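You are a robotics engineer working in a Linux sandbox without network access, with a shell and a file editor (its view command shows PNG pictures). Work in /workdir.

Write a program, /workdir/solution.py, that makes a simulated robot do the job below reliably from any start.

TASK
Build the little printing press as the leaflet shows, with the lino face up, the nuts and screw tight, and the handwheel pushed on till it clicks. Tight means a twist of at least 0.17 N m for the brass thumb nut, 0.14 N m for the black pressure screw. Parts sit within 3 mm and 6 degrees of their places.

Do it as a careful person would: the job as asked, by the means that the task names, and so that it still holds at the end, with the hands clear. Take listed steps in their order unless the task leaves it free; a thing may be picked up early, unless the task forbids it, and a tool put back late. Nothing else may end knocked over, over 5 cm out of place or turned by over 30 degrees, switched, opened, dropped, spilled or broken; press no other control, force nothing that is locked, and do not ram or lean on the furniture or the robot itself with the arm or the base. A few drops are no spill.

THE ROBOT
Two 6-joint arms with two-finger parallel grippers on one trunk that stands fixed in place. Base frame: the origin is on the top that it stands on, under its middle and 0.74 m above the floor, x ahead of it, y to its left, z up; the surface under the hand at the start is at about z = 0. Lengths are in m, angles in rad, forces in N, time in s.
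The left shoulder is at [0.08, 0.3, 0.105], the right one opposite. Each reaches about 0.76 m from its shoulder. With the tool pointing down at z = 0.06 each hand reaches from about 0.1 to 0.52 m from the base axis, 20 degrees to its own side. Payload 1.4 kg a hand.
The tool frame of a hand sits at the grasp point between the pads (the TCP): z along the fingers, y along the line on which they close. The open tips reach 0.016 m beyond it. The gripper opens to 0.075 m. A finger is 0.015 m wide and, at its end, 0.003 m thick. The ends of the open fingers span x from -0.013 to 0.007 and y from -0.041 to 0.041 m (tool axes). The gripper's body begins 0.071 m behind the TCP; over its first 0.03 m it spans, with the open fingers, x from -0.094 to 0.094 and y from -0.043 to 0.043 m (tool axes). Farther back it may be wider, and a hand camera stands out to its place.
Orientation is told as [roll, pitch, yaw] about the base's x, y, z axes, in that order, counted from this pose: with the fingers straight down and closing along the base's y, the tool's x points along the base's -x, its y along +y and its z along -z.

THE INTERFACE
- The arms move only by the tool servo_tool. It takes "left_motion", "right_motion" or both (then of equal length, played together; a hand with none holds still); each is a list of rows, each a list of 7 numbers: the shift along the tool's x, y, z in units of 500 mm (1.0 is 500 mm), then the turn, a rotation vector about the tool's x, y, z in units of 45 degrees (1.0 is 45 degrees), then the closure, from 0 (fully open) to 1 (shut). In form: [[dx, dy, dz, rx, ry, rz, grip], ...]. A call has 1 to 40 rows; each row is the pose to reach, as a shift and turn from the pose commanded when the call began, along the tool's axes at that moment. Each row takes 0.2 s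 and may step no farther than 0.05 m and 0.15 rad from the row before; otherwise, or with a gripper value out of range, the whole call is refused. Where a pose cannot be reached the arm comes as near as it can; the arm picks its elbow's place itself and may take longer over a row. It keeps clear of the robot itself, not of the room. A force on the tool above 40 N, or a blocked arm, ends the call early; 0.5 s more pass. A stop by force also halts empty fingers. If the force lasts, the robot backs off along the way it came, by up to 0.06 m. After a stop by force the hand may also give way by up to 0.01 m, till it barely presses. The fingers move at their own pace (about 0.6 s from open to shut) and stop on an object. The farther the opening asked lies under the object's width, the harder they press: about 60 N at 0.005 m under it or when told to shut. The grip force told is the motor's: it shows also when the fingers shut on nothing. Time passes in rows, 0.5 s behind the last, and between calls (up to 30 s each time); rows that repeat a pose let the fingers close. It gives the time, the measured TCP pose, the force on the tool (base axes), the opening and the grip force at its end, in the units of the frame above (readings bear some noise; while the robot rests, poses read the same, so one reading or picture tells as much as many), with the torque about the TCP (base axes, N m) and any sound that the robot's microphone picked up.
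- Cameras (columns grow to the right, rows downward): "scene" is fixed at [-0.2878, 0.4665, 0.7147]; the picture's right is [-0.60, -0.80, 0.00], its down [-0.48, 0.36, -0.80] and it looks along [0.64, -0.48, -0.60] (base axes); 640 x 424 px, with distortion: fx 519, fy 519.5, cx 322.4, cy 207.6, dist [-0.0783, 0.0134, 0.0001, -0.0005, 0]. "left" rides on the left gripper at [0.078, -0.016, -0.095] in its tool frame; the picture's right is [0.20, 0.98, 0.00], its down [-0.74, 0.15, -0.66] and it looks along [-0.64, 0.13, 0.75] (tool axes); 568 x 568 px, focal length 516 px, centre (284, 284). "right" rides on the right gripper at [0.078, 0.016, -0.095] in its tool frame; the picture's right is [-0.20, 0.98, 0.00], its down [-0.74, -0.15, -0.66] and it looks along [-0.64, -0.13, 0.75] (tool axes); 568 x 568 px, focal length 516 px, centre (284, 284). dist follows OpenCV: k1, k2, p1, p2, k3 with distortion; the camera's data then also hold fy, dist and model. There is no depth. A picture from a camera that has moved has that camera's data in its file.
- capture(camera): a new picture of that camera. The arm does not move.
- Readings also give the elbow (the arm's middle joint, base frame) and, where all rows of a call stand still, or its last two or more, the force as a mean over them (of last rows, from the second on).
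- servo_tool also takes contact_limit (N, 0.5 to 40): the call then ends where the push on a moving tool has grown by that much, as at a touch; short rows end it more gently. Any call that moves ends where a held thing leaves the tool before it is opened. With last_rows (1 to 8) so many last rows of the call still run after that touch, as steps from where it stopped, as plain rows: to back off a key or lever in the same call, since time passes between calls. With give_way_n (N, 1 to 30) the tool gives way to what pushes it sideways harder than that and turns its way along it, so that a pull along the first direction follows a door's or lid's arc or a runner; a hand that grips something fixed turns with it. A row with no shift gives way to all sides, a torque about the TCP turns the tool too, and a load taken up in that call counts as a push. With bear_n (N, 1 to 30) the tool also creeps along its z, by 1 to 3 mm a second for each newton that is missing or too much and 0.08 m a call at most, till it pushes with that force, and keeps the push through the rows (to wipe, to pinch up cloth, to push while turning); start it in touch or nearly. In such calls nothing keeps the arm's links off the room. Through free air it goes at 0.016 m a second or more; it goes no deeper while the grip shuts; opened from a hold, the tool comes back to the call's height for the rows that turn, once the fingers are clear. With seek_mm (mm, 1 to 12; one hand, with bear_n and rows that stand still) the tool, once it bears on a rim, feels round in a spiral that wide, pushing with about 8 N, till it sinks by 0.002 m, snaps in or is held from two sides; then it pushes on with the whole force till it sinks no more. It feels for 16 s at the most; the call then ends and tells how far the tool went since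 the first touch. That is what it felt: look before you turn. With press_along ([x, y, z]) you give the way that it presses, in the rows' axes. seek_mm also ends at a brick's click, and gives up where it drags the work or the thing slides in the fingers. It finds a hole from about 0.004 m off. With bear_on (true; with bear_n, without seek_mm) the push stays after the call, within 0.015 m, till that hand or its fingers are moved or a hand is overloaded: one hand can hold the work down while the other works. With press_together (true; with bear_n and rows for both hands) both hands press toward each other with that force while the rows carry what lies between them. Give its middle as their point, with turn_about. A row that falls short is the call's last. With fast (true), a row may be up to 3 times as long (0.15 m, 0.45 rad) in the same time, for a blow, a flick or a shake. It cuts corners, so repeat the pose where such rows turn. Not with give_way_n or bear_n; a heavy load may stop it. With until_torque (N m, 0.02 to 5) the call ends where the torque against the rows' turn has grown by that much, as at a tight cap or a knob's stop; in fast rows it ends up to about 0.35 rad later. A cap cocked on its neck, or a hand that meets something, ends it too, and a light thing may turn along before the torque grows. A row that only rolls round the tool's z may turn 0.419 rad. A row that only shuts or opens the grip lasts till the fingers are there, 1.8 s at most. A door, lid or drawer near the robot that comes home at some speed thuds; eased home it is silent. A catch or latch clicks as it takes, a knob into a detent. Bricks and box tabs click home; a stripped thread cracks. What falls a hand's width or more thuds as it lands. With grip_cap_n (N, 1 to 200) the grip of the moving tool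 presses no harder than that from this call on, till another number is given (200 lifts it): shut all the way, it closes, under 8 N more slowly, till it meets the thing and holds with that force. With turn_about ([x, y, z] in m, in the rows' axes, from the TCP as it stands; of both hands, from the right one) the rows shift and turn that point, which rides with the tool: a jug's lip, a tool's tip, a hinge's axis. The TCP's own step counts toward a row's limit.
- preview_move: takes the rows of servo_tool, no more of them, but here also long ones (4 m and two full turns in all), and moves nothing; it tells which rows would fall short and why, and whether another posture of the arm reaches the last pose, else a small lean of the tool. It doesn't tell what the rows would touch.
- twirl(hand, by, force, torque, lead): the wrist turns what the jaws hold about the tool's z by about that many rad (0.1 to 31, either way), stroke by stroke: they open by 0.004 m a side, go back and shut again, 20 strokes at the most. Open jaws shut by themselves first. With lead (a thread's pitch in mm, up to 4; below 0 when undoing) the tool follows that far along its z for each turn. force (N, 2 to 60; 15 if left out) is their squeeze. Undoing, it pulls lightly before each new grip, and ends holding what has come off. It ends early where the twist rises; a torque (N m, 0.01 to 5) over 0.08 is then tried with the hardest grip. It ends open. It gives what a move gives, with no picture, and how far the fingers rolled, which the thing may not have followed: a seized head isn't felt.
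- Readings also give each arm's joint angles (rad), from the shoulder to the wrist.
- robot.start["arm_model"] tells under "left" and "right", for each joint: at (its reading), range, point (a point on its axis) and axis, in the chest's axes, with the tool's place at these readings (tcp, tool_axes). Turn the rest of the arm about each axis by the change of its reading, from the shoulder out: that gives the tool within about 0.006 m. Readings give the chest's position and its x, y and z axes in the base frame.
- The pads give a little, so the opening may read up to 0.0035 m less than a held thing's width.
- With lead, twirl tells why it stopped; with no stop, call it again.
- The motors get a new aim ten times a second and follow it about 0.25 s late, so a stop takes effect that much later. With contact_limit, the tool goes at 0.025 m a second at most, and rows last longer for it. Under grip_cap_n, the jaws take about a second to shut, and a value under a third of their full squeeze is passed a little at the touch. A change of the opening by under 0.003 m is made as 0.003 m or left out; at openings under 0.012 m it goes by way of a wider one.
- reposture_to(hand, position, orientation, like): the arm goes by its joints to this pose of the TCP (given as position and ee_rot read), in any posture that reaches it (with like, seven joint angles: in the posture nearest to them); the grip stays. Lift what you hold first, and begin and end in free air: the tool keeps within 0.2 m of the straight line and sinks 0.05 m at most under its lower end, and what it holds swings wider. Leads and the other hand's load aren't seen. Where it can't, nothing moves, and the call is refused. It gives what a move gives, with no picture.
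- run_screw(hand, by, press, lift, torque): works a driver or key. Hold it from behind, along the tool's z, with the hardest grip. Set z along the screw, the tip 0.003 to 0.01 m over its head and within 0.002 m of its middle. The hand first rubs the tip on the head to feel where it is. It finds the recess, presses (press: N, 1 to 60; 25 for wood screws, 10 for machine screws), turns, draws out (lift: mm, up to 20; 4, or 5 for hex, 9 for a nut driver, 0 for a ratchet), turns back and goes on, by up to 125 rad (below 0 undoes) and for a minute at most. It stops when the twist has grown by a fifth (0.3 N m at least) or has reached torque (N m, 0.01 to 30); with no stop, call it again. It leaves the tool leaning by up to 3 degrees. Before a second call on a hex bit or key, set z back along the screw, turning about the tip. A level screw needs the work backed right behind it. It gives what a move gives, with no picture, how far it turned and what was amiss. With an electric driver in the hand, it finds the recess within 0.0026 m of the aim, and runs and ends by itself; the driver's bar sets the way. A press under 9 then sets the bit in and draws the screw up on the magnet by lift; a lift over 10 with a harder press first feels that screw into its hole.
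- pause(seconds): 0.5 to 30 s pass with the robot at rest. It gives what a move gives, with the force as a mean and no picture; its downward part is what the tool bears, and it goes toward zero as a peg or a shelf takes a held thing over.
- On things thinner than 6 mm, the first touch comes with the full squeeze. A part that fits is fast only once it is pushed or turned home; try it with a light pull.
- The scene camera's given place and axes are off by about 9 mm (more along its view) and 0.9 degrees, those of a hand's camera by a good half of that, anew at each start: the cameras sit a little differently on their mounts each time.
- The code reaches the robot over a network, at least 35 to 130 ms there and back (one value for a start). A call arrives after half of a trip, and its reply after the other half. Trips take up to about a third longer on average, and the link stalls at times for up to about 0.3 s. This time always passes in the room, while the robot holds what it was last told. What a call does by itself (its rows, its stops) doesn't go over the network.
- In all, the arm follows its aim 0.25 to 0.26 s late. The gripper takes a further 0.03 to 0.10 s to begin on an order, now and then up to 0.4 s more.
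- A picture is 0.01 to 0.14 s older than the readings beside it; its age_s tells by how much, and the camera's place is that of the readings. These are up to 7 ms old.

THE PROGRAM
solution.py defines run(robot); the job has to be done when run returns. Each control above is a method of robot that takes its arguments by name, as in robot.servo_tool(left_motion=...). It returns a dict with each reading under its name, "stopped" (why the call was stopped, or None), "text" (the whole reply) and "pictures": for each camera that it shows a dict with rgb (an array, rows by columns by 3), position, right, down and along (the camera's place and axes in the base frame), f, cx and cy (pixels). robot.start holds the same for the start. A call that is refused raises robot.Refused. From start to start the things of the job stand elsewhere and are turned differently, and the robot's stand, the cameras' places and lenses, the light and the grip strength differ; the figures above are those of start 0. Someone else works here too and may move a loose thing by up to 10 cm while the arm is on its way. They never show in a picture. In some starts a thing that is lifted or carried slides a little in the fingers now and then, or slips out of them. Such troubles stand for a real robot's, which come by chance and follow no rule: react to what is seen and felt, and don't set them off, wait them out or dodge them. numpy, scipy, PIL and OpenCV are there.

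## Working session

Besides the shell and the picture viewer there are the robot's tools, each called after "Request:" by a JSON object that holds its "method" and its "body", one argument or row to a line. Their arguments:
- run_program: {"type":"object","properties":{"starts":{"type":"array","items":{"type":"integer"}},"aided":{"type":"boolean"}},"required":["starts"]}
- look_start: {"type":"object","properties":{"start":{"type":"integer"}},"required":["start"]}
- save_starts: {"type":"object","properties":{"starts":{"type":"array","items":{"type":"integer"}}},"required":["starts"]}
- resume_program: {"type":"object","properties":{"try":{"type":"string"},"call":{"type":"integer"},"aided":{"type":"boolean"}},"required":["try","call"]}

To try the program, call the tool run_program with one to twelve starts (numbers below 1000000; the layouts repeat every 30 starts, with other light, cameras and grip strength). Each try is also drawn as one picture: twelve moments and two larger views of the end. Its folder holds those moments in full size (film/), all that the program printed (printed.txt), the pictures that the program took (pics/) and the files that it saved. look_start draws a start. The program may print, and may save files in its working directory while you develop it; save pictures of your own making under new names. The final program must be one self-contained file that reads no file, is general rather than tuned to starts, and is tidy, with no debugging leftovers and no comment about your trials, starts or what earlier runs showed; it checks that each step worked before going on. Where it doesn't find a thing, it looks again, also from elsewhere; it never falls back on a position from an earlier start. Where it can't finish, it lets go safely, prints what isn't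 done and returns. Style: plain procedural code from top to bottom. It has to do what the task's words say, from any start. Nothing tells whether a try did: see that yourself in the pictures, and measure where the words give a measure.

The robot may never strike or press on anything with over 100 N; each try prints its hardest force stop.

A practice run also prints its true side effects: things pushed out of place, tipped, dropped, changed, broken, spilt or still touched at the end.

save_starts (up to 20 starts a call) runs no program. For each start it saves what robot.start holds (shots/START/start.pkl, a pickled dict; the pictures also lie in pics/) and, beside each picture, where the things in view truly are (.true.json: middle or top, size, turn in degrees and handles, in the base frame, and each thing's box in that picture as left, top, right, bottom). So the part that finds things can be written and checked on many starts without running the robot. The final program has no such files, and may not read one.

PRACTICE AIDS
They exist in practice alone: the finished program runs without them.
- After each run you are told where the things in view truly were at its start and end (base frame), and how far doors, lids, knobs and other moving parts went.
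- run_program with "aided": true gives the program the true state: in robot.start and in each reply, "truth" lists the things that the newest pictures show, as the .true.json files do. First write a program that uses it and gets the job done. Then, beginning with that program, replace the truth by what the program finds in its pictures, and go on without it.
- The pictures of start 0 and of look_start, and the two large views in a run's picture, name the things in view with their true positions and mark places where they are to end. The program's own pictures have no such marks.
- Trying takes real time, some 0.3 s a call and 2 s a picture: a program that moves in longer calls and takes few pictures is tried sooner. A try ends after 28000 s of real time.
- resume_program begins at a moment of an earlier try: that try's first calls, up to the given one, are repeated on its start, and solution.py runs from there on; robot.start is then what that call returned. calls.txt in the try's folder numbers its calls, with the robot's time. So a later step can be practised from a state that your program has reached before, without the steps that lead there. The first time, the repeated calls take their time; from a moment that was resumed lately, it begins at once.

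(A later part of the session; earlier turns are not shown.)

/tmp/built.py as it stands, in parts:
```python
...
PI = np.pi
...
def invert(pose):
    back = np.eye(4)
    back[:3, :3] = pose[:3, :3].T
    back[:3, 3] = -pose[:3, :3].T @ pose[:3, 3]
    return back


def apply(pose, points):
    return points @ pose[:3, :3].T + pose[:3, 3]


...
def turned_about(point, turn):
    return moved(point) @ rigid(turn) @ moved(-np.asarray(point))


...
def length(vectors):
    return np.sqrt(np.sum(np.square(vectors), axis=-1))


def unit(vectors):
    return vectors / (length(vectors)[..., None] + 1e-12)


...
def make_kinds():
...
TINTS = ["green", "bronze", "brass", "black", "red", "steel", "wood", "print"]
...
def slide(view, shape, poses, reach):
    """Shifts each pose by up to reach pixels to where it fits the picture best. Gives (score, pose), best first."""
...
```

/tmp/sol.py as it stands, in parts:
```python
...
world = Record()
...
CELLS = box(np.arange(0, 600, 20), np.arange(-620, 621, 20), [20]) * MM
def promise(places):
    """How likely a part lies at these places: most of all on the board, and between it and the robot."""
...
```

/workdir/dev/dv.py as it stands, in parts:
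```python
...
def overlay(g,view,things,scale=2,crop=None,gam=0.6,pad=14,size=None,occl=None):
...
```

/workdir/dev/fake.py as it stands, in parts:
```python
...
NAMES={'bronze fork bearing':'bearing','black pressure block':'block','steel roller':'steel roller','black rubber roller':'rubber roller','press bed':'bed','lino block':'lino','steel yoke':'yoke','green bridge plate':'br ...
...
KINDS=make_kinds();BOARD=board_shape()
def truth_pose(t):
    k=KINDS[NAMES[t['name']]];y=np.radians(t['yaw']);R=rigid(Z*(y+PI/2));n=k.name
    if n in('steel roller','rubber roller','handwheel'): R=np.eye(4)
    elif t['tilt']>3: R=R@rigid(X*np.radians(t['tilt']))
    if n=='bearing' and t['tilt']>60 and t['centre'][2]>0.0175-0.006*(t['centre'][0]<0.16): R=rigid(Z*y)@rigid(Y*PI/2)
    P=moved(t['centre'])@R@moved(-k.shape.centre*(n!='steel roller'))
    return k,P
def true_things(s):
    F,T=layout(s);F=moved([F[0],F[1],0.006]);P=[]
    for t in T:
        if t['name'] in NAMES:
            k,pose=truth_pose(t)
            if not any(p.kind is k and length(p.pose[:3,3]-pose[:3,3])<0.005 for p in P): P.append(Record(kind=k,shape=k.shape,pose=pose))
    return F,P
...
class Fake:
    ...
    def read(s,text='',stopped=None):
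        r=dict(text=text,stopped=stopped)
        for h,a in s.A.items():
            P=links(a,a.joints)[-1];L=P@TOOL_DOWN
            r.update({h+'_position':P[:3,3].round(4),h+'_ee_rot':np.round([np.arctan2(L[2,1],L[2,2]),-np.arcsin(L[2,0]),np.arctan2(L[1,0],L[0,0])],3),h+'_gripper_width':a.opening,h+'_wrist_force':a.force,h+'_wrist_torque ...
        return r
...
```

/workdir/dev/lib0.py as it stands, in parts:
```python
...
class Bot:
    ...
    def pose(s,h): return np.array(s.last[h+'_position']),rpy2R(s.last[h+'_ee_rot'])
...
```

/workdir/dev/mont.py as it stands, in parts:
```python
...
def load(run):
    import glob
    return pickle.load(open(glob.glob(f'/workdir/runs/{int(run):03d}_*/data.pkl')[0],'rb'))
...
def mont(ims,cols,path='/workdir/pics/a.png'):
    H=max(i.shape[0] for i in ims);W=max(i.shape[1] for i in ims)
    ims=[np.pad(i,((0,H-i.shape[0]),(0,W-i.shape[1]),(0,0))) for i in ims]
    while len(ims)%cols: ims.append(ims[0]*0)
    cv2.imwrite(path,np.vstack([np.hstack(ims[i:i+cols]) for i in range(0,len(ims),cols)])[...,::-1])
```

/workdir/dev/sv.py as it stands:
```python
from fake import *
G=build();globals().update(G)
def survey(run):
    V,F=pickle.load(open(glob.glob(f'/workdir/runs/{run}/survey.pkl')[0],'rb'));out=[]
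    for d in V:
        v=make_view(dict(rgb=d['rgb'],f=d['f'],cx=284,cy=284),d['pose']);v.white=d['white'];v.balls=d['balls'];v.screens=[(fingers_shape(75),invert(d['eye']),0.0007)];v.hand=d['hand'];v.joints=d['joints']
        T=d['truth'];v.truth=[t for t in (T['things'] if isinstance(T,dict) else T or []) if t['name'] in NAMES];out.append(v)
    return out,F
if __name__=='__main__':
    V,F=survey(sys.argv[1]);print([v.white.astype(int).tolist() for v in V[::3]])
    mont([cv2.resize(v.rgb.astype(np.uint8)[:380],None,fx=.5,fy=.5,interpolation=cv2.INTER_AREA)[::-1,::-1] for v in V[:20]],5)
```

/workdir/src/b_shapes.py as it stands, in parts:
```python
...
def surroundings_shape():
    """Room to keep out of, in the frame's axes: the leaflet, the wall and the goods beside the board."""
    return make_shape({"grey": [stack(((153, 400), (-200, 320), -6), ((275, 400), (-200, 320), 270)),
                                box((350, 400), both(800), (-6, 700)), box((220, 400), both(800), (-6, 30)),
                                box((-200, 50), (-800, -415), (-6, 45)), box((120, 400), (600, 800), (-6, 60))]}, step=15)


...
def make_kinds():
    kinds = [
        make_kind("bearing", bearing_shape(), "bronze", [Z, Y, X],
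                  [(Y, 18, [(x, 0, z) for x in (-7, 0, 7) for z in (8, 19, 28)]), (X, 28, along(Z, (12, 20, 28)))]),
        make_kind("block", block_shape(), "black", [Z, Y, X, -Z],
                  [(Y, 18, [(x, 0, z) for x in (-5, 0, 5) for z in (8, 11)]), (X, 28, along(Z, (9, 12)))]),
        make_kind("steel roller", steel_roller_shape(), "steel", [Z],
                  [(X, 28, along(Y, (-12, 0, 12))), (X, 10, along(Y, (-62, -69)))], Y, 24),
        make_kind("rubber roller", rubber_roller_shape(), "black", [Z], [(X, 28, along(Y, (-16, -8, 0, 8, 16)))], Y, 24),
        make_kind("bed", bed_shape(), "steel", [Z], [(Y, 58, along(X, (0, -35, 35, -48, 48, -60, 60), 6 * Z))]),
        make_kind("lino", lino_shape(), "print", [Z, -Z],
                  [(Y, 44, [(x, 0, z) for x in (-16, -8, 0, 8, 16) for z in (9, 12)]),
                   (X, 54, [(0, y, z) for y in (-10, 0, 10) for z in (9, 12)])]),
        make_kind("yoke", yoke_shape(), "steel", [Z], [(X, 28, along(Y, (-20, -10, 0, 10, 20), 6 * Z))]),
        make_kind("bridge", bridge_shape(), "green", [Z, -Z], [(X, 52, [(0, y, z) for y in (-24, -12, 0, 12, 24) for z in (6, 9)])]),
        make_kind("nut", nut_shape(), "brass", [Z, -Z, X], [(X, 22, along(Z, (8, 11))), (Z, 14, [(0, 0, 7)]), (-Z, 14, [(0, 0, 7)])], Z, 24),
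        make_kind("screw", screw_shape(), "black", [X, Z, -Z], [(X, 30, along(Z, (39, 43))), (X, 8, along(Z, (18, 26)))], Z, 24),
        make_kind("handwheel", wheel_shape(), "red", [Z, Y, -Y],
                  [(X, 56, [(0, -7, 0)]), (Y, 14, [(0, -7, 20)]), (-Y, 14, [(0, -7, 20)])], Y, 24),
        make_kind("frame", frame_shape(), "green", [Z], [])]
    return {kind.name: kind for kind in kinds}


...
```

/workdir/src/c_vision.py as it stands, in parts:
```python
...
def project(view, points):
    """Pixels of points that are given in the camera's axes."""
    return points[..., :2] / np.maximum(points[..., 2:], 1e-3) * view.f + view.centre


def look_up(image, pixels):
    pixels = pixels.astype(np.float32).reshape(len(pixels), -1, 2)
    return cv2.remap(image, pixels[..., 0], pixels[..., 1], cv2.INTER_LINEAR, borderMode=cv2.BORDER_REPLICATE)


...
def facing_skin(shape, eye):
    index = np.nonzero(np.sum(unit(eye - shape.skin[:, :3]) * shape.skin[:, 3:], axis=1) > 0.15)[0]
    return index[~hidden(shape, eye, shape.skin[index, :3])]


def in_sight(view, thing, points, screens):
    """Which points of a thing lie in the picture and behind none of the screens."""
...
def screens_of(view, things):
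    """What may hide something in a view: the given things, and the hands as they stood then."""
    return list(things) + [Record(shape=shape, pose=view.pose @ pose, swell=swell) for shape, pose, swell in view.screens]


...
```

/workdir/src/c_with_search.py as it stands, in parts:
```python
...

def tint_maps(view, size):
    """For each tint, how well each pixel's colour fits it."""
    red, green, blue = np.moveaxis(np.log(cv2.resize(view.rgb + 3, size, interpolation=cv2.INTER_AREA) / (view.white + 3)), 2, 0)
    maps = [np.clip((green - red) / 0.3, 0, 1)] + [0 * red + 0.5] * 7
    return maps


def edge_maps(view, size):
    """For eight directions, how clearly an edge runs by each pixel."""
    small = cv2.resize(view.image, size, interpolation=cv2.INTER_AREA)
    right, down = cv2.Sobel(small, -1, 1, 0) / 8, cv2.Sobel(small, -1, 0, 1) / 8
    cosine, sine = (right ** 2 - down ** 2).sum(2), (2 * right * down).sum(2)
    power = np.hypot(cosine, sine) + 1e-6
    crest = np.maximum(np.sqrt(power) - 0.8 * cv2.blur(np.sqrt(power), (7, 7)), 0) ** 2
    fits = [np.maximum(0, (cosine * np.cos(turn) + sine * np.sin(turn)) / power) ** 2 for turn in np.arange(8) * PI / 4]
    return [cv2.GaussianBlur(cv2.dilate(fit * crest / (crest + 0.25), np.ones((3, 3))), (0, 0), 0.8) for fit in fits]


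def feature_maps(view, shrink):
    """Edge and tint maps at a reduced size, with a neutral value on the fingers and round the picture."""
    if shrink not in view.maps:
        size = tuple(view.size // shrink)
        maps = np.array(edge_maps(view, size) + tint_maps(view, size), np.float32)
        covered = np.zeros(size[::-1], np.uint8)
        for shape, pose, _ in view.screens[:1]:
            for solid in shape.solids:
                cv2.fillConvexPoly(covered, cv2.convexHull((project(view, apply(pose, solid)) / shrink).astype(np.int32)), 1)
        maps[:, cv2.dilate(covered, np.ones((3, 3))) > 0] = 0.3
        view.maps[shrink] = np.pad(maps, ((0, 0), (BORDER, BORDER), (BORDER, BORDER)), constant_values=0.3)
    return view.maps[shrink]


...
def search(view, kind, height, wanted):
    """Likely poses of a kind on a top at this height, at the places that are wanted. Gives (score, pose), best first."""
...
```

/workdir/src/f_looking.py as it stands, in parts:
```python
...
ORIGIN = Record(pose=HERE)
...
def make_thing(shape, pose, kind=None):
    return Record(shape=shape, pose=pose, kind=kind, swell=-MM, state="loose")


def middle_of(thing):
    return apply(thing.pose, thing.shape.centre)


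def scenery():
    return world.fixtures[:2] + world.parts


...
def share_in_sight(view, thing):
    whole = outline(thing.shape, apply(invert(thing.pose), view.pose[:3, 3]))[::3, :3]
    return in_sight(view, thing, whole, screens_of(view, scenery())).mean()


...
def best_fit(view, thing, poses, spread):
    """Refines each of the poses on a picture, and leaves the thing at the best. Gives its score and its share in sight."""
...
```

Request:
{"method": "run_program", "body": {
  "starts": [12,17,28,21],
  "aided": true
}}

```text
start 12: the program ran to its end; ended at 204 s after 91 calls; force stops 0; side effects: none; picture: runs/018_start12/film.png
truly, at the start (base frame, m): bronze fork bearing middle [0.258, 0.377, 0.009], turned -63.0 degrees; black pressure block middle [0.313, 0.136, 0.014], turned -176.0 degrees; bronze fork bearing middle [0.301, 0.214, 0.024], turned 112.0 degrees; black pressure block middle [0.32, 0.053, 0.014], turned -107.0 degrees; steel roller middle [0.26, -0.237, 0.026], turned 158.0 degrees; press bed middle [0.39, 0.27, 0.021], turned -90.0 degrees; lino block middle [0.138, 0.243, 0.007], turned 180.0 degrees; black rubber roller middle [0.35, -0.225, 0.026], turned 177.0 degrees; steel yoke middle [0.4, 0.135, 0.021], turned -90.0 degrees; brass thumb nut middle [0.33, -0.375, 0.013], turned -170.0 degrees; brass thumb nut middle [0.384, -0.334, 0.013], turned 137.0 degrees; black pressure screw middle [0.493, 0.271, 0.021], turned -94.0 degrees; red handwheel middle [0.326, -0.342, 0.034], turned -180.0 degrees; press frame middle [0.38, -0.03, 0.079], turned -90.0 degrees; press parts board middle [0.36, -0.03, 0.015], turned -90.0 degrees; folded red t-shirt middle [0.31, -0.561, 0.01], turned -91.0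 degrees
truly, at the end (base frame, m): bronze fork bearing middle [0.258, 0.377, 0.009], turned -63.0 degrees; black pressure block middle [0.313, 0.136, 0.014], turned -176.0 degrees; bronze fork bearing middle [0.301, 0.214, 0.024], turned 112.0 degrees; steel roller middle [0.26, -0.237, 0.026], turned 158.0 degrees; press bed middle [0.39, 0.27, 0.021], turned -90.0 degrees; lino block middle [0.138, 0.243, 0.007], turned 180.0 degrees; black rubber roller middle [0.35, -0.225, 0.026], turned 177.0 degrees; steel yoke middle [0.4, 0.135, 0.021], turned -90.0 degrees; green bridge plate middle [0.464, -0.129, 0.013], turned -1.0 degrees; brass thumb nut middle [0.33, -0.375, 0.013], turned -170.0 degrees; brass thumb nut middle [0.384, -0.334, 0.013], turned 137.0 degrees; black pressure screw middle [0.493, 0.271, 0.021], turned -94.0 degrees; red handwheel middle [0.326, -0.342, 0.034], turned -180.0 degrees; press frame middle [0.38, -0.03, 0.079], turned -90.0 degrees; press parts board middle [0.36, -0.03, 0.015], turned -90.0 degrees; press leaflet middle [0.635, 0.02, 0.133], turned -90.0 degrees
l 0.88 0.83 | l 0.90 1.00 | l 0.90 0.95 | l 0.93 0.98 | l 0.92 1.00 | l 0.92 0.96 | l 0.84 1.00 | r 0.98 0.93 | r 0.97 0.99 | r 0.98 0.96 | r 0.97 1.00 | r 0.95 0.97 | r 1.00 0.98 | frame [385.7 -34.6   6.7  -0.2   1.8  -9.9]
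826 671 520 437 373 279 232 207 179 150 128 106 86 74 61 53 44 38 33 30 28 24 [  4.4  -3.9  -0.2 -22.1  16.9 -41.7   0.    8.7   7.1  -7.9   1.1  -0.   -2.3   1.6 -10.2  -0.5  -3.1  -2.1] [ -0.7   1.5  -8.2   7.1  -8.5 -10.7]
[-17.8  -5.1   9.5   3.7   0.7  -8.2  -0.   43.  -35.9 -17.6 -34.1  -0.    0.2  -3.7  -0.9  12.5  -2.4  -2.9] [-0.7 -5.   1.  16.   4.6  0.7]
real 179 s cpu 18 s

start 17: the program ran to its end; ended at 199 s after 87 calls; force stops 0; side effects: none; picture: runs/018_start17/film.png
truly, at the start (base frame, m): bronze fork bearing middle [0.223, 0.11, 0.024], turned -79.0 degrees; black pressure block middle [0.469, 0.242, 0.014], turned -81.0 degrees; bronze fork bearing middle [0.135, 0.198, 0.018], turned 34.0 degrees; black pressure block middle [0.472, -0.074, 0.014], turned 81.0 degrees; steel roller middle [0.26, -0.187, 0.026], turned 149.0 degrees; press bed middle [0.39, 0.32, 0.021], turned -90.0 degrees; lino block middle [0.248, 0.025, 0.013], turned 122.0 degrees; black rubber roller middle [0.35, -0.175, 0.026], turned 173.0 degrees; steel yoke middle [0.4, 0.185, 0.021], turned -90.0 degrees; green bridge plate middle [0.43, -0.125, 0.019], turned -1.0 degrees; brass thumb nut middle [0.516, -0.337, 0.01], turned -60.0 degrees; brass thumb nut middle [0.401, -0.316, 0.013], turned 81.0 degrees; black pressure screw middle [0.315, 0.196, 0.021], turned -140.0 degrees; red handwheel middle [0.326, -0.292, 0.034], turned -180.0 degrees; folded red t-shirt middle [0.3, -0.515, 0.031], turned -89.0 degrees; folded red t-shirt middle [0.31, -0.511, 0.01], turned -91.0 degrees
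truly, at the end (base frame, m): bronze fork bearing middle [0.223, 0.11, 0.024], turned -79.0 degrees; black pressure block middle [0.469, 0.242, 0.014], turned -81.0 degrees; bronze fork bearing middle [0.135, 0.198, 0.018], turned 34.0 degrees; black pressure block middle [0.472, -0.074, 0.014], turned 81.0 degrees; steel roller middle [0.26, -0.187, 0.026], turned 149.0 degrees; press bed middle [0.39, 0.32, 0.021], turned -90.0 degrees; lino block middle [0.248, 0.025, 0.013], turned 122.0 degrees; black rubber roller middle [0.35, -0.175, 0.026], turned 173.0 degrees; steel yoke middle [0.4, 0.185, 0.021], turned -90.0 degrees; green bridge plate middle [0.43, -0.125, 0.019], turned -1.0 degrees; brass thumb nut middle [0.401, -0.316, 0.013], turned 81.0 degrees; black pressure screw middle [0.315, 0.196, 0.021], turned -140.0 degrees; red handwheel middle [0.326, -0.292, 0.034], turned -180.0 degrees; press frame middle [0.38, 0.02, 0.079], turned -90.0 degrees; press parts board middle [0.36, 0.02, 0.015], turned -90.0 degrees; press leaflet middle [0.635, 0.07, 0.133], turned -90.0 degrees
l 1.00 1.00 | l 0.96 1.00 | l 0.95 1.00 | l 1.00 0.98 | l 0.99 0.95 | l 0.94 0.98 | r 0.95 1.00 | r 0.98 1.00 | r 0.96 0.99 | r 0.99 0.98 | r 0.97 0.97 | r 0.97 0.97 | r 0.97 0.96 | frame [377.4  16.3   5.8   0.    1.3 -15.7]
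811 682 554 476 415 344 279 224 190 167 129 111 98 76 66 58 51 45 39 34 33 31 [-11.7  -3.2   2.3   4.1  -9.2  26.3  -0.   23.7   5.9 -10.5  -2.7   0.   -0.1   1.5 -12.7  -0.6   0.6   1.9] [  2.2   1.3 -11.5   1.9 -12.3   9.1]
[-24.2  -3.3   7.8  33.1 -26.6 -21.8   0.  -11.    8.1   4.5  12.9  -0.    0.8   0.4 -11.7  -0.9   2.5  -0.1] [ -0.4   0.7 -11.1   6.9   7.7   4. ]
real 176 s cpu 16 s

start 28: the program ran to its end; ended at 221 s after 96 calls; force stops 0; side effects: none; picture: runs/018_start28/film.png
truly, at the start (base frame, m): bronze fork bearing middle [0.176, 0.119, 0.024], turned -171.0 degrees; black pressure block middle [0.304, 0.134, 0.014], turned 125.0 degrees; bronze fork bearing middle [0.135, -0.042, 0.018], turned 104.0 degrees; black pressure block middle [0.28, 0.045, 0.014], turned -90.0 degrees; steel roller middle [0.21, -0.287, 0.026], turned 153.0 degrees; press bed middle [0.34, 0.22, 0.021], turned -90.0 degrees; lino block middle [0.148, 0.214, 0.011], turned -28.0 degrees; black rubber roller middle [0.3, -0.275, 0.026], turned 176.0 degrees; steel yoke middle [0.35, 0.085, 0.021], turned -90.0 degrees; green bridge plate middle [0.376, -0.257, 0.023], turned -73.0 degrees; brass thumb nut middle [0.398, -0.422, 0.013], turned -155.0 degrees; brass thumb nut middle [0.444, -0.473, 0.011], turned 178.0 degrees; black pressure screw middle [0.459, 0.172, 0.021], turned -40.0 degrees; red handwheel middle [0.276, -0.392, 0.034], turned -180.0 degrees; press frame middle [0.33, -0.08, 0.079], turned -90.0 degrees; press parts board middle [0.31, -0.08, 0.015], turned -90.0 degrees
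truly, at the end (base frame, m): bronze fork bearing middle [0.176, 0.119, 0.024], turned -171.0 degrees; black pressure block middle [0.304, 0.134, 0.014], turned 125.0 degrees; bronze fork bearing middle [0.135, -0.042, 0.018], turned 104.0 degrees; black pressure block middle [0.28, 0.045, 0.014], turned -90.0 degrees; steel roller middle [0.21, -0.287, 0.026], turned 153.0 degrees; press bed middle [0.34, 0.22, 0.021], turned -90.0 degrees; black rubber roller middle [0.3, -0.275, 0.026], turned 176.0 degrees; steel yoke middle [0.35, 0.085, 0.021], turned -90.0 degrees; green bridge plate middle [0.376, -0.257, 0.023], turned -73.0 degrees; brass thumb nut middle [0.398, -0.422, 0.013], turned -155.0 degrees; brass thumb nut middle [0.444, -0.473, 0.011], turned 178.0 degrees; black pressure screw middle [0.459, 0.172, 0.021], turned -40.0 degrees; red handwheel middle [0.276, -0.392, 0.034], turned -180.0 degrees; press frame middle [0.33, -0.08, 0.079], turned -90.0 degrees; press parts board middle [0.31, -0.08, 0.015], turned -90.0 degrees; folded red t-shirt middle [0.25, -0.615, 0.031], turned -89.0 degrees
l 0.97 1.00 | l 0.96 0.97 | l 0.92 0.99 | l 0.95 0.98 | l 0.94 0.99 | l 0.94 1.00 | r 0.95 0.94 | r 0.95 0.90 | r 0.97 0.93 | r 0.95 0.99 | r 0.94 0.99 | r 0.95 0.99 | r 0.93 0.98 | frame [328.7 -75.5   7.9   0.1   2.2  33. ]
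759 620 499 394 334 280 234 195 165 139 112 97 82 72 63 57 53 46 44 35 27 25 [ 38.1  -3.6   4.5  61.3  20.  -28.4  -0.   48.1   0.9   4.1  -8.1   0.    0.8  -2.7  -2.2   1.    4.1   1.3] [ 1.9 -3.4  0.5  7.6  1.8  1.9]
[ 47.  -26.7  -3.4 -25.3  44.4 -19.4  -0.   85.   30.6 -40.7   3.7  -0.   -2.9   4.    0.6  -5.7  -5.   -2. ] [-3.1  1.8  2.5 -3.9 -4.5  7.3]
real 195 s cpu 16 s

start 21: the program ran to its end; ended at 213 s after 89 calls; force stops 0; side effects: none; picture: runs/018_start21/film.png
truly, at the start (base frame, m): bronze fork bearing middle [0.179, -0.11, 0.014], turned 102.0 degrees; black pressure block middle [0.33, 0.115, 0.014], turned -90.0 degrees; bronze fork bearing middle [0.155, 0.253, 0.018], turned -56.0 degrees; steel roller middle [0.26, -0.287, 0.026], turned 157.0 degrees; press bed middle [0.39, 0.22, 0.021], turned -90.0 degrees; lino block middle [0.13, 0.113, 0.007], turned 13.0 degrees; black rubber roller middle [0.35, -0.275, 0.026], turned 172.0 degrees; steel yoke middle [0.4, 0.085, 0.021], turned -90.0 degrees; green bridge plate middle [0.467, -0.282, 0.023], turned -69.0 degrees; brass thumb nut middle [0.483, -0.448, 0.013], turned -61.0 degrees; brass thumb nut middle [0.387, -0.384, 0.013], turned -142.0 degrees; black pressure screw middle [0.496, 0.105, 0.021], turned -66.0 degrees; red handwheel middle [0.326, -0.392, 0.034], turned -180.0 degrees; press frame middle [0.38, -0.08, 0.079], turned -90.0 degrees; press parts board middle [0.36, -0.08, 0.015], turned -90.0 degrees; blue relief ink can middle [0.562, 0.58, 0.027], turned -90.0 degrees
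truly, at the end (base frame, m): bronze fork bearing middle [0.179, -0.11, 0.014], turned 102.0 degrees; black pressure block middle [0.33, 0.115, 0.014], turned -90.0 degrees; bronze fork bearing middle [0.155, 0.253, 0.018], turned -56.0 degrees; black pressure block middle [0.497, -0.009, 0.014], turned -23.0 degrees; steel roller middle [0.26, -0.287, 0.026], turned 157.0 degrees; press bed middle [0.39, 0.22, 0.021], turned -90.0 degrees; lino block middle [0.13, 0.113, 0.007], turned 13.0 degrees; black rubber roller middle [0.35, -0.275, 0.026], turned 172.0 degrees; steel yoke middle [0.4, 0.085, 0.021], turned -90.0 degrees; green bridge plate middle [0.467, -0.282, 0.023], turned -69.0 degrees; brass thumb nut middle [0.483, -0.448, 0.013], turned -61.0 degrees; brass thumb nut middle [0.387, -0.384, 0.013], turned -142.0 degrees; red handwheel middle [0.326, -0.392, 0.034], turned -180.0 degrees; press frame middle [0.38, -0.08, 0.079], turned -90.0 degrees; press parts board middle [0.36, -0.08, 0.015], turned -90.0 degrees; press leaflet middle [0.635, -0.03, 0.133], turned -90.0 degrees
l 0.93 1.00 | l 0.92 0.99 | l 0.86 1.00 | l 0.92 0.93 | l 0.93 0.98 | l 0.90 1.00 | r 0.95 0.99 | r 0.98 0.99 | r 0.98 0.98 | r 0.97 0.99 | r 0.95 1.00 | r 0.97 1.00 | r 0.97 0.91 | frame [380.5 -80.4   5.4  -0.3   8.3  -7.4]
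834 658 529 448 345 291 240 198 163 141 115 87 71 62 53 42 36 32 27 24 22 21 [ -2.5  18.9 -23.8   8.2 -21.3  37.8   0.    6.7  37.5   4.2 -48.5   0.    4.8  -6.    3.6  -1.8  -3.1  -5.2] [  5.1  -6.2   4.5   4.6  -4.4 -11.7]
[-15.3   9.3   1.   11.8  -9.5  34.5   0.   -6.8  -6.1  -0.7 -10.   -0.    1.5  -4.7   3.6  -3.5   2.8   2.3] [ 0.9 -5.4  4.6 -0.1  3.2 12.2]
real 187 s cpu 16 s
```

```bash
cd /workdir/dev; cat > t1.py <<'E'
from sv import *
import fake
K=make_kinds();OUT=[];BG=[]
RUNS=[f.split('/')[-2] for f in sorted(glob.glob('../runs/01[68]*/survey.pkl'))]
for run in RUNS:
    V,F=survey(run);world.frame=make_thing(K['frame'].shape,F);world.fixtures=[world.frame,make_thing(BOARD,F)];world.parts=[]
    for i,v in enumerate(V):
        for t in v.truth:
            k,P=truth_pose(t);k=K[k.name];th=make_thing(k.shape,P,k)
            if share_in_sight(v,th)<0.8 or length(middle_of(th)-v.pose[:3,3])>0.45: continue
            c=middle_of(th);poses=[P]
            if t['tilt']>3: poses+=[turned_about(c,Z*a)@P@turned_about(k.shape.centre,Z*b) for a in np.arange(24)*PI/12 for b in ((0,PI/2) if not k.round else (0,))]
            C=slide(v,k.shape,np.array(poses),36);sc,sh=best_fit(v,th,[p for _,p in C[:3]],(20,20,5,8,8,20))
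            eye=apply(invert(th.pose),v.pose[:3,3]);ix=facing_skin(k.shape,eye);ix=ix[in_sight(v,th,k.shape.skin[ix,:3],screens_of(v,scenery()))]
            col=look_up(v.rgb,project(v,apply(invert(v.pose)@th.pose,k.shape.skin[ix,:3])))[:,0]
            OUT.append(dict(run=run,i=i,hand=v.hand,kind=k.name,sc=sc,sh=sh,err=middle_of(th)-c,pose=th.pose,col=col,white=v.white,tint=k.shape.tint[ix],c=c))
        # background: bare table and board
        pts=CELLS*[1,1,0];l=apply(invert(F),pts);on=(l[:,0]>-.16)&(l[:,0]<.12)&(abs(l[:,1])<.37);off=((l[:,0]<-.19)|(abs(l[:,1])>.4))&(l[:,0]<.14)&(l[:,1]>-.41)&(pts[:,0]>.12)
        ok=in_sight(v,ORIGIN,pts+0.008*Z,screens_of(v,[world.frame]))&(length(pts-v.pose[:3,3])<0.5)
        for nm,m in(('board',on),('table',off)):
            if (m&ok).any(): BG.append((nm,look_up(v.rgb,project(v,apply(invert(v.pose),pts[m&ok])))[:,0],v.white))
pickle.dump((OUT,BG),open('t1.pkl','wb'))
for k in K:
    R=[o for o in OUT if o['kind']==k]
    if R: E=np.array([o['err'] for o in R if o['sc']>0.7])*1000;print('%-14s'%k,len(R),np.percentile([o['sc'] for o in R],[5,25,50,90]).round(2),'err',E.mean(0).round(1),E.std(0).round(1))
import matplotlib;matplotlib.use('agg');import matplotlib.pyplot as plt
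f,ax=plt.subplots(4,5,figsize=(15,10));ax=ax.ravel()
for j,t in enumerate(TINTS+['board','table']):
    L=np.vstack([np.log((o['col'][o['tint']==t]+3)/(o['white']+3)) for o in OUT if o['sc']>0.75]+[np.log((c+3)/(w+3)) for n,c,w in BG if n==t])
    a,b=ax[j%5+10*(j//5)],ax[j%5+5+10*(j//5)];a.plot(L[:,0]-L[:,1],L[:,1]-L[:,2],'.',ms=1);a.set_title(t);a.set_xlim(-1,2);a.set_ylim(-.3,2);a.grid();b.plot(L[:,0]-L[:,2],L[:,1],'.',ms=1);b.set_xlim(-1,2.5);b.set_ylim(-3,1.2);b.grid()
plt.tight_layout();plt.savefig('../pics/a.png',dpi=90)
E
python t1.py
```

```text
bearing        41 [0.84 0.91 0.95 1.01] err [-0.8  0.5  1.5] [6.8 3.2 2.7]
block          41 [0.88 0.92 0.96 1.02] err [-1.5  1.3 -1.6] [5.2 5.7 2.4]
steel roller   10 [0.54 0.62 0.74 0.85] err [-3.2 10.7 -0.2] [6.6 2.8 2.3]
rubber roller  16 [0.61 0.69 0.87 0.96] err [-1.6 -0.4 -3.2] [9.7 5.7 3.8]
bed            10 [0.69 0.84 0.98 1.04] err [-0.4  0.6  0.9] [9.  7.2 1.9]
lino           16 [0.83 1.   1.01 1.04] err [-2.2 -0.2  2.4] [7.  2.7 2.3]
yoke           20 [0.77 0.89 0.96 1.  ] err [0.5 1.5 0.5] [7.6 9.4 7. ]
bridge         13 [0.96 1.01 1.02 1.05] err [ 0.5 -0.1 -1.1] [6.3 5.8 2. ]
nut            30 [0.79 0.91 0.97 1.  ] err [-1.  -0.5 -2.1] [8.7 6.3 3.9]
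screw          17 [0.75 0.82 0.87 0.95] err [-0.8  1.2 -1.2] [6.5 6.9 4. ]
handwheel      11 [0.84 0.88 0.92 0.96] err [-1.4 -2.6 -0.1] [6.7 3.8 2. ]Traceback (most recent call last):
  File "/workdir/dev/t1.py", line 26, in <module>
    import matplotlib;matplotlib.use('agg');import matplotlib.pyplot as plt
    ^^^^^^^^^^^^^^^^^
ModuleNotFoundError: No module named 'matplotlib'
```

View /workdir/pics/a.png

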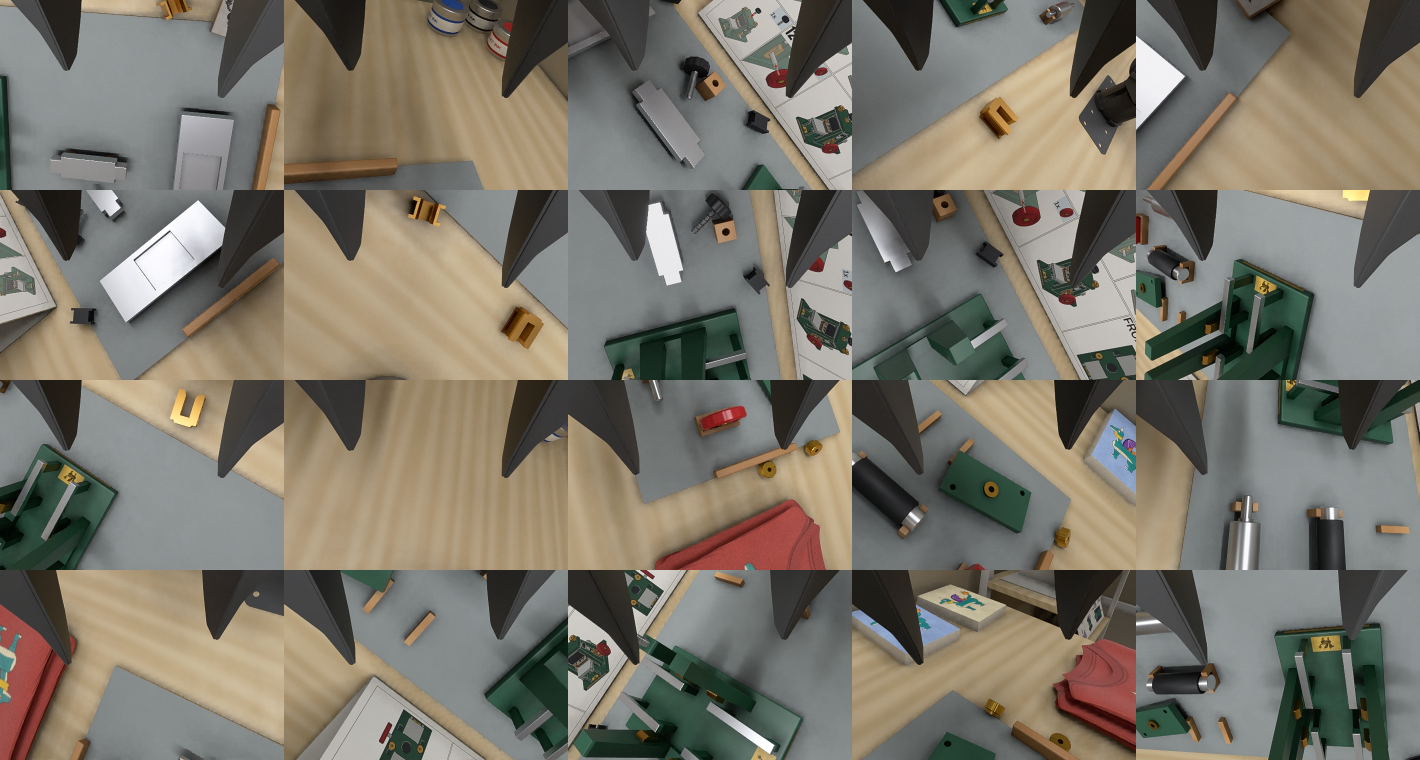

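```bash
cd /workdir/dev; sed -i "s/-k.shape.centre\*(n!='steel roller')/-k.shape.centre/" fake.py; sed -i '/^import matplotlib/,$d' t1.py; cat > t2.py <<'E'
from sv import *
OUT,BG=pickle.load(open('t1.pkl','rb'));A=[];B=[]
for t in TINTS+['board','table']:
    C=np.vstack([o['col'][o['tint']==t] for o in OUT if o['sc']>0.75]+[c for n,c,w in BG if n==t])
    L=np.vstack([np.log((o['col'][o['tint']==t]+3)/(o['white']+3)) for o in OUT if o['sc']>0.75]+[np.log((c+3)/(w+3)) for n,c,w in BG if n==t])
    F=np.c_[L[:,0]-L[:,1],L[:,1]-L[:,2],L[:,1]];print('%-7s'%t,*[np.percentile(F[:,k],[5,25,50,75,95]).round(2) for k in range(3)])
    for out,x,y,r in((A,F[:,0],F[:,1],(-1,2,-.5,2.5)),(B,F[:,0]+F[:,1],F[:,2],(-1,3,-3,1))):
        im=np.full((240,240,3),255,np.uint8);px=lambda x,y:(((x-r[0])/(r[1]-r[0])*240).astype(int).clip(0,239),(240-(y-r[2])/(r[3]-r[2])*240).astype(int).clip(0,239))
        for g in np.arange(-3,3.):
            u,w=px(np.array(g),np.array(g));im[:,u]=im[w]=120 if g==0 else 220
        u,w=px(x,y);im[w,u]=(200,0,0);cv2.putText(im,t,(150,20),0,.6,(0,0,0));im[-1]=im[:,-1]=0;out.append(im)
mont(A[:5]+B[:5]+A[5:]+B[5:],5)
E
python t2.py
```

```text
green   [-0.52 -0.47 -0.44 -0.37 -0.18] [0.1  0.19 0.22 0.24 0.28] [-1.02 -0.43 -0.35 -0.29 -0.08]
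bronze  [0.2  0.33 0.43 0.55 0.97] [0.35 0.65 1.02 1.41 1.99] [-1.74 -1.   -0.68 -0.42  0.11]
brass   [0.16 0.25 0.3  0.34 0.55] [0.34 0.78 1.07 1.27 1.71] [-1.45 -0.55 -0.35 -0.16  0.21]
black   [-0.04  0.01  0.03  0.04  0.1 ] [-0.06 -0.03 -0.01  0.03  0.13] [-2.15 -1.53 -1.05 -0.79 -0.44]
red     [0.52 1.08 1.33 1.44 1.71] [-0.04  0.01  0.06  0.12  0.41] [-2.28 -1.66 -1.46 -1.05 -0.46]
steel   [-0.02  0.02  0.03  0.04  0.07] [-0.04 -0.02 -0.01  0.01  0.07] [-0.68 -0.23 -0.02  0.18  0.56]
wood    [0.18 0.29 0.36 0.41 0.46] [0.22 0.39 0.52 0.66 0.78] [-1.34 -0.97 -0.7  -0.54 -0.27]
print   [0.05 0.06 0.07 0.08 0.13] [-0.01  0.03  0.04  0.05  0.14] [-1.16 -0.41  0.04  0.11  0.29]
board   [-0.05 -0.01 -0.    0.01  0.07] [-0.03 -0.01 -0.    0.    0.19] [-0.93 -0.16  0.    0.07  0.2 ]
table   [0.11 0.14 0.15 0.16 0.18] [0.18 0.21 0.23 0.25 0.29] [-0.29  0.06  0.19  0.28  0.4 ]
```

View /workdir/pics/a.png

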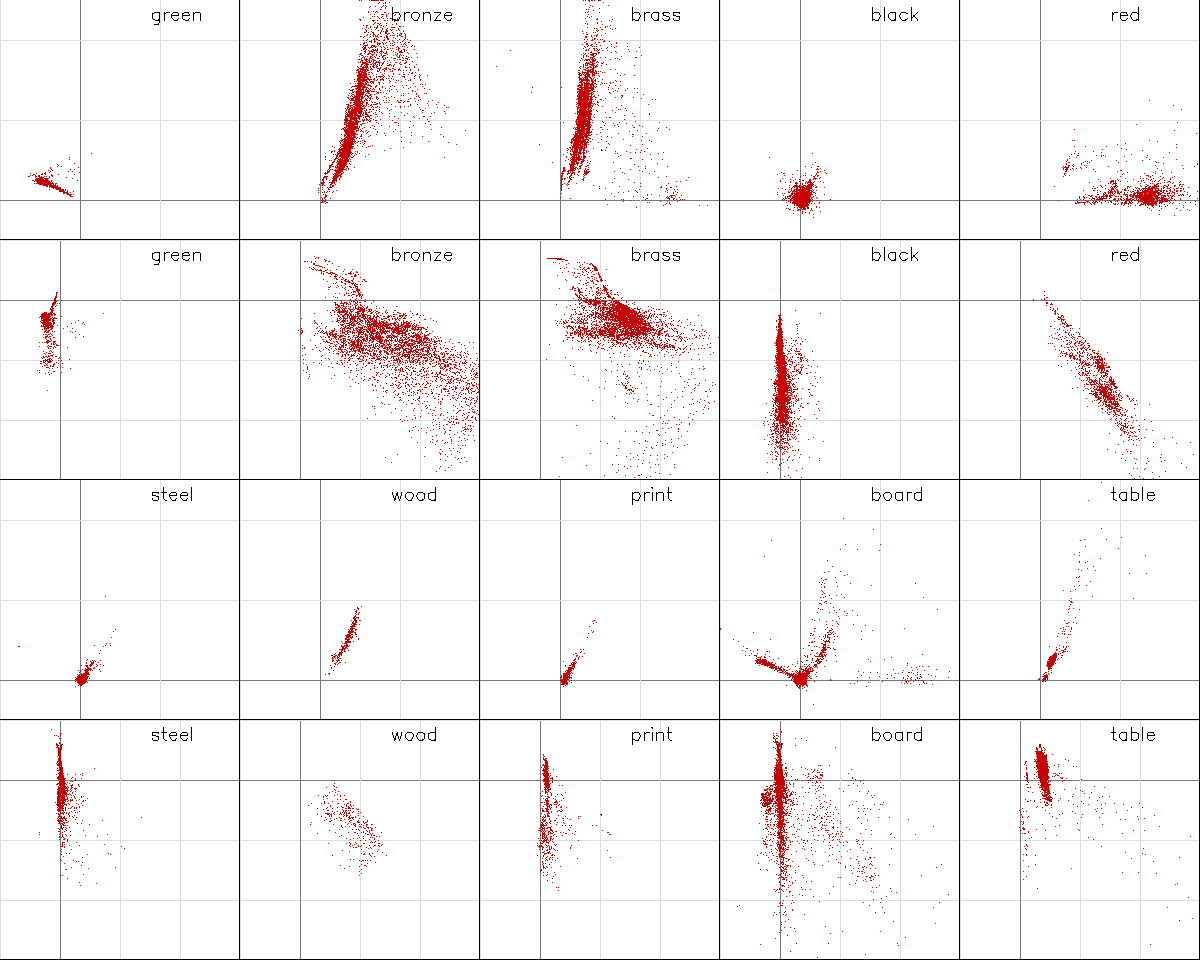

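```bash
cd /workdir; python - <<'E'
s=open('src/c_with_search.py').read()
a=s.index("def tint_maps");b=s.index("def edge_maps")
s=s[:a]+'''def ramp(values, none, full):
    return np.clip((values - none) / (full - none), 0, 1)


def tint_fits(view, colours):
    """For each tint, how well the colours fit it."""
    red, light, blue = np.moveaxis(np.log((colours + 3) / (view.white + 3)), -1, 0)
    warm, yellow = red - light, light - blue
    plain = ramp(np.abs(warm - 0.03) + np.abs(yellow) + 0.06 * np.minimum(light, 0), 0.22, 0.1)
    return [ramp(warm, -0.08, -0.2), ramp(yellow, 0.3, 0.55) * ramp(yellow - warm, 0.05, 0.25),
            ramp(yellow, 0.3, 0.5) * ramp(yellow - 1.6 * warm, -0.05, 0.2), plain * ramp(light, -0.25, -0.6),
            ramp(warm - yellow, 0.15, 0.45), plain * ramp(light, -1.3, -0.7), ramp(warm, 0.12, 0.25) * ramp(yellow, 0.1, 0.25),
            ramp(warm, 0.015, 0.05) * ramp(yellow, 0.2, 0.11)]


def tint_score(view, thing, things):
    """How well the picture bears out a thing's colours."""
    shape = thing.shape
    index = facing_skin(shape, apply(invert(thing.pose), view.pose[:3, 3]))
    index = index[in_sight(view, thing, shape.skin[index, :3], screens_of(view, things))]
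    if len(index) < 4:
        return 0
    pixels = project(view, apply(invert(view.pose) @ thing.pose, shape.skin[index, :3]))
    fits = tint_fits(view, look_up(cv2.blur(view.rgb, (3, 3)), pixels)[:, 0])
    return np.mean([fits[TINTS.index(tint)][k] for k, tint in enumerate(shape.tint[index])])


'''+s[b:]
s=s.replace("maps = np.array(edge_maps(view, size) + tint_maps(view, size), np.float32)","maps = np.array(edge_maps(view, size) + tint_fits(view, cv2.resize(view.rgb, size, interpolation=cv2.INTER_AREA)), np.float32)")
open('src/c_with_search.py','w').write(s)
s=open('src/b_shapes.py').read()
s=s.replace('''"brass", [Z, -Z, X], [''','''"brass", [Z, -Z, X, unit(X + Z)], [''')
open('src/b_shapes.py','w').write(s)
E
cd dev; cat > t3.py <<'E'
from sv import *
from lay import layout
K=make_kinds();OUT=[];t0=time.time()
RUNS=[f.split('/')[-2] for f in sorted(glob.glob('../runs/01[68]*/survey.pkl'))]
part=int(sys.argv[1])
for run in RUNS[part::2]:
    V,F=survey(run);world.frame=make_thing(K['frame'].shape,F);world.fixtures=[world.frame,make_thing(BOARD,F),make_thing(surroundings_shape(),F)];world.parts=[];world.arms=[Record(base=np.array([.06,y,.1])) for y in(.3,-.3)]
    _,T=true_things(int(run.split('start')[1]))
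    for i,v in enumerate(V):
        for k in list(K.values())[:-1]:
            C=search(v,k,0.009,lambda p:promise(p[None])[0]>0.01 and length(p-v.pose[:3,3])<0.5);seen=[]
            for sc,p in C:
                c=apply(p,k.shape.centre)
                if sc<0.5 or len(seen)==3: break
                if any(length(c-u)<0.03 for u in seen): continue
                seen.append(c);th=make_thing(k.shape,p,k);near=[q for _,q in C if length(apply(q,k.shape.centre)-c)<0.02][:3]
                f,sh=best_fit(v,th,near,(20,20,5,8,8,20));ti=tint_score(v,th,scenery());m=middle_of(th)
                d=min([(length(middle_of(t)-m),j) for j,t in enumerate(T) if t.kind.name==k.name])
                OUT.append(dict(run=run,i=i,kind=k.name,sc=sc,f=f,sh=sh,ti=ti,d=d[0],j=d[1],pose=th.pose,low=apply(th.pose,k.shape.corners)[:,2].min(),pr=promise(m[None])[0]))
pickle.dump(OUT,open(f't3_{part}.pkl','wb'));print(time.time()-t0)
E
cat > t4.py <<'E'
from dv import *
O=pickle.load(open('t3_0.pkl','rb'))+pickle.load(open('t3_1.pkl','rb'))
for k in dict.fromkeys(o['kind'] for o in O):
    R=[o for o in O if o['kind']==k and o['sh']>0.6 and o['pr']>0.01];T=[o for o in R if o['d']<0.028];N=sorted([o for o in R if o['d']>=0.028],key=lambda o:-o['f']-0.5*o['ti'])
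    best={}
    for o in T: best[o['run'],o['j']]=max(best.get((o['run'],o['j']),(0,0,0)),(o['f'],o['ti'],o['sc']))
    print('%-13s'%k,len(T),len(N),'found',len(best),'worst',*['%.2f/%.2f/%.2f'%b for b in sorted(best.values())[:2]],'| p10 %.2f %.2f %.2f'%tuple(np.percentile([[o['f'],o['ti'],o['sc']] for o in T],10,axis=0)),'| false',*['%.2f/%.2f/%.2f'%(o['f'],o['ti'],o['sc']) for o in N[:4]])
E
export OMP_NUM_THREADS=1 OPENBLAS_NUM_THREADS=1; python t3.py 0 & python t3.py 1; wait; python t4.py
```

```text
127.50428581237793Traceback (most recent call last):
  File "/workdir/dev/t3.py", line 18, in <module>
    d=min([(length(middle_of(t)-m),j) for j,t in enumerate(T) if t.kind.name==k.name])
ValueError: min() iterable argument is empty
Traceback (most recent call last):
  File "/workdir/dev/t4.py", line 2, in <module>
    O=pickle.load(open('t3_0.pkl','rb'))+pickle.load(open('t3_1.pkl','rb'))
                  ~~~~^^^^^^^^^^^^^^^^^
FileNotFoundError: [Errno 2] No such file or directory: 't3_0.pkl'
```

```bash
cd /workdir/dev; python - <<'E'
s=open('t3.py').read()
s=s.replace("    _,T=true_things(int(run.split('start')[1]))\n","    T=[make_thing(K[NAMES[t['name']]].shape,truth_pose(t)[1],K[NAMES[t['name']]]) for t in {tuple(t['centre']):t for v in V for t in v.truth}.values()]\n").replace("if t.kind.name==k.name])","if t.kind.name==k.name]+[(9,9)])")
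open('t3.py','w').write(s)
E
export OMP_NUM_THREADS=1 OPENBLAS_NUM_THREADS=1; python t3.py 0 & python t3.py 1; wait; python t4.py; python - <<'E'
from fake import *
for s in range(30):
    n=[p.kind.name for p in true_things(s)[1]]
    if len(n)!=14: print(s,[k for k in list(KINDS)[:-1] if n.count(k)<(2 if k in('bearing','block','nut') else 1)],end=' ')
E
```

```text
119.3690938949585
122.55638790130615
bearing       41 64 found 12 worst 0.85/0.99/0.78 0.92/0.91/0.76 | p10 0.77 0.77 0.63 | false 0.81/0.81/0.72 0.84/0.57/0.63 0.73/0.59/0.57 0.77/0.44/0.64
block         39 183 found 12 worst 0.89/0.99/0.72 0.96/0.98/0.90 | p10 0.79 0.82 0.73 | false 0.83/0.96/0.68 0.78/0.97/0.60 0.80/0.91/0.75 0.75/1.00/0.75
steel roller  14 309 found 5 worst 0.68/0.91/0.70 0.86/0.92/0.81 | p10 0.47 0.73 0.62 | false 0.79/1.00/0.69 0.75/1.00/0.70 0.71/1.00/0.72 0.71/1.00/0.66
rubber roller 18 106 found 6 worst 0.70/1.00/0.82 0.80/0.98/0.87 | p10 0.64 0.78 0.62 | false 0.70/0.92/0.72 0.71/0.80/0.53 0.68/0.80/0.57 0.75/0.62/0.62
bed           19 246 found 6 worst 1.02/1.00/0.85 1.04/1.00/0.67 | p10 0.74 0.94 0.69 | false 0.89/1.00/0.71 0.86/1.00/0.78 0.86/0.94/0.74 0.86/0.95/0.72
lino          19 195 found 6 worst 0.69/0.70/0.71 0.93/0.92/0.92 | p10 0.79 0.79 0.73 | false 1.03/0.92/0.77 0.89/0.86/0.73 0.99/0.65/0.68 0.88/0.85/0.72
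yoke          22 246 found 6 worst 0.93/1.00/0.72 0.98/1.00/0.79 | p10 0.91 0.99 0.74 | false 0.89/0.96/0.63 0.86/1.00/0.74 0.85/0.98/0.85 0.82/1.00/0.65
nut           30 89 found 12 worst 0.83/0.62/0.85 0.93/0.97/0.92 | p10 0.84 0.62 0.70 | false 0.96/1.00/0.81 0.94/1.00/0.73 0.92/0.92/0.77 0.87/1.00/0.82
screw         21 225 found 6 worst 0.85/0.86/0.78 0.87/0.62/0.81 | p10 0.74 0.62 0.70 | false 0.85/1.00/0.59 0.91/0.86/0.76 0.85/0.97/0.59 0.83/0.90/0.69
bridge        20 26 found 6 worst 1.01/0.99/0.86 1.04/0.97/0.80 | p10 0.83 0.78 0.70 | false 0.90/1.00/0.77 0.84/0.96/0.76 0.81/0.84/0.82 0.81/0.77/0.68
handwheel     12 13 found 6 worst 0.85/1.00/0.84 0.87/0.92/0.88 | p10 0.77 0.71 0.65 | false 0.61/0.98/0.61 0.57/0.95/0.57 0.50/0.99/0.53 0.46/0.93/0.51
1 ['block'] 3 ['block'] 5 ['lino', 'screw'] 7 ['lino'] 11 ['bearing'] 12 ['bridge'] 20 ['block'] 21 ['block'] 25 ['rubber roller'] 27 ['nut'] 
```

```bash
cd /workdir/dev; cat > t5.py <<'E'
from sv import *
K=make_kinds();O=pickle.load(open('t3_0.pkl','rb'))+pickle.load(open('t3_1.pkl','rb'));C={};ims=[]
def show(o):
    if o['run'] not in C: C[o['run']]=survey(o['run'])[0]
    im=overlay(G,C[o['run']][o['i']],[make_thing(K[o['kind']].shape,o['pose'])],size=170,gam=0.8);cv2.putText(im,'%s %.2f %.0f'%(o['kind'][:6],o['f'],o['low']*1000),(2,14),0,.45,(255,255,0));ims.append(im[:170,:170])
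for k in ['bearing','block','steel roller','bed','lino','yoke','nut','screw','bridge']:
    R=[o for o in O if o['kind']==k and o['sh']>0.6 and o['pr']>0.01]
    for o in sorted([o for o in R if o['d']>=0.028],key=lambda o:-o['f']-0.5*o['ti'])[:3 if k!='bridge' else 0]: show(o)
for k in['steel roller','rubber roller']:
    for o in sorted([o for o in O if o['kind']==k and o['sh']>0.8 and o['d']<0.028],key=lambda o:o['f'])[:8]: show(o)
mont(ims,8)
E
python t5.py
```

```text
(no output)
```

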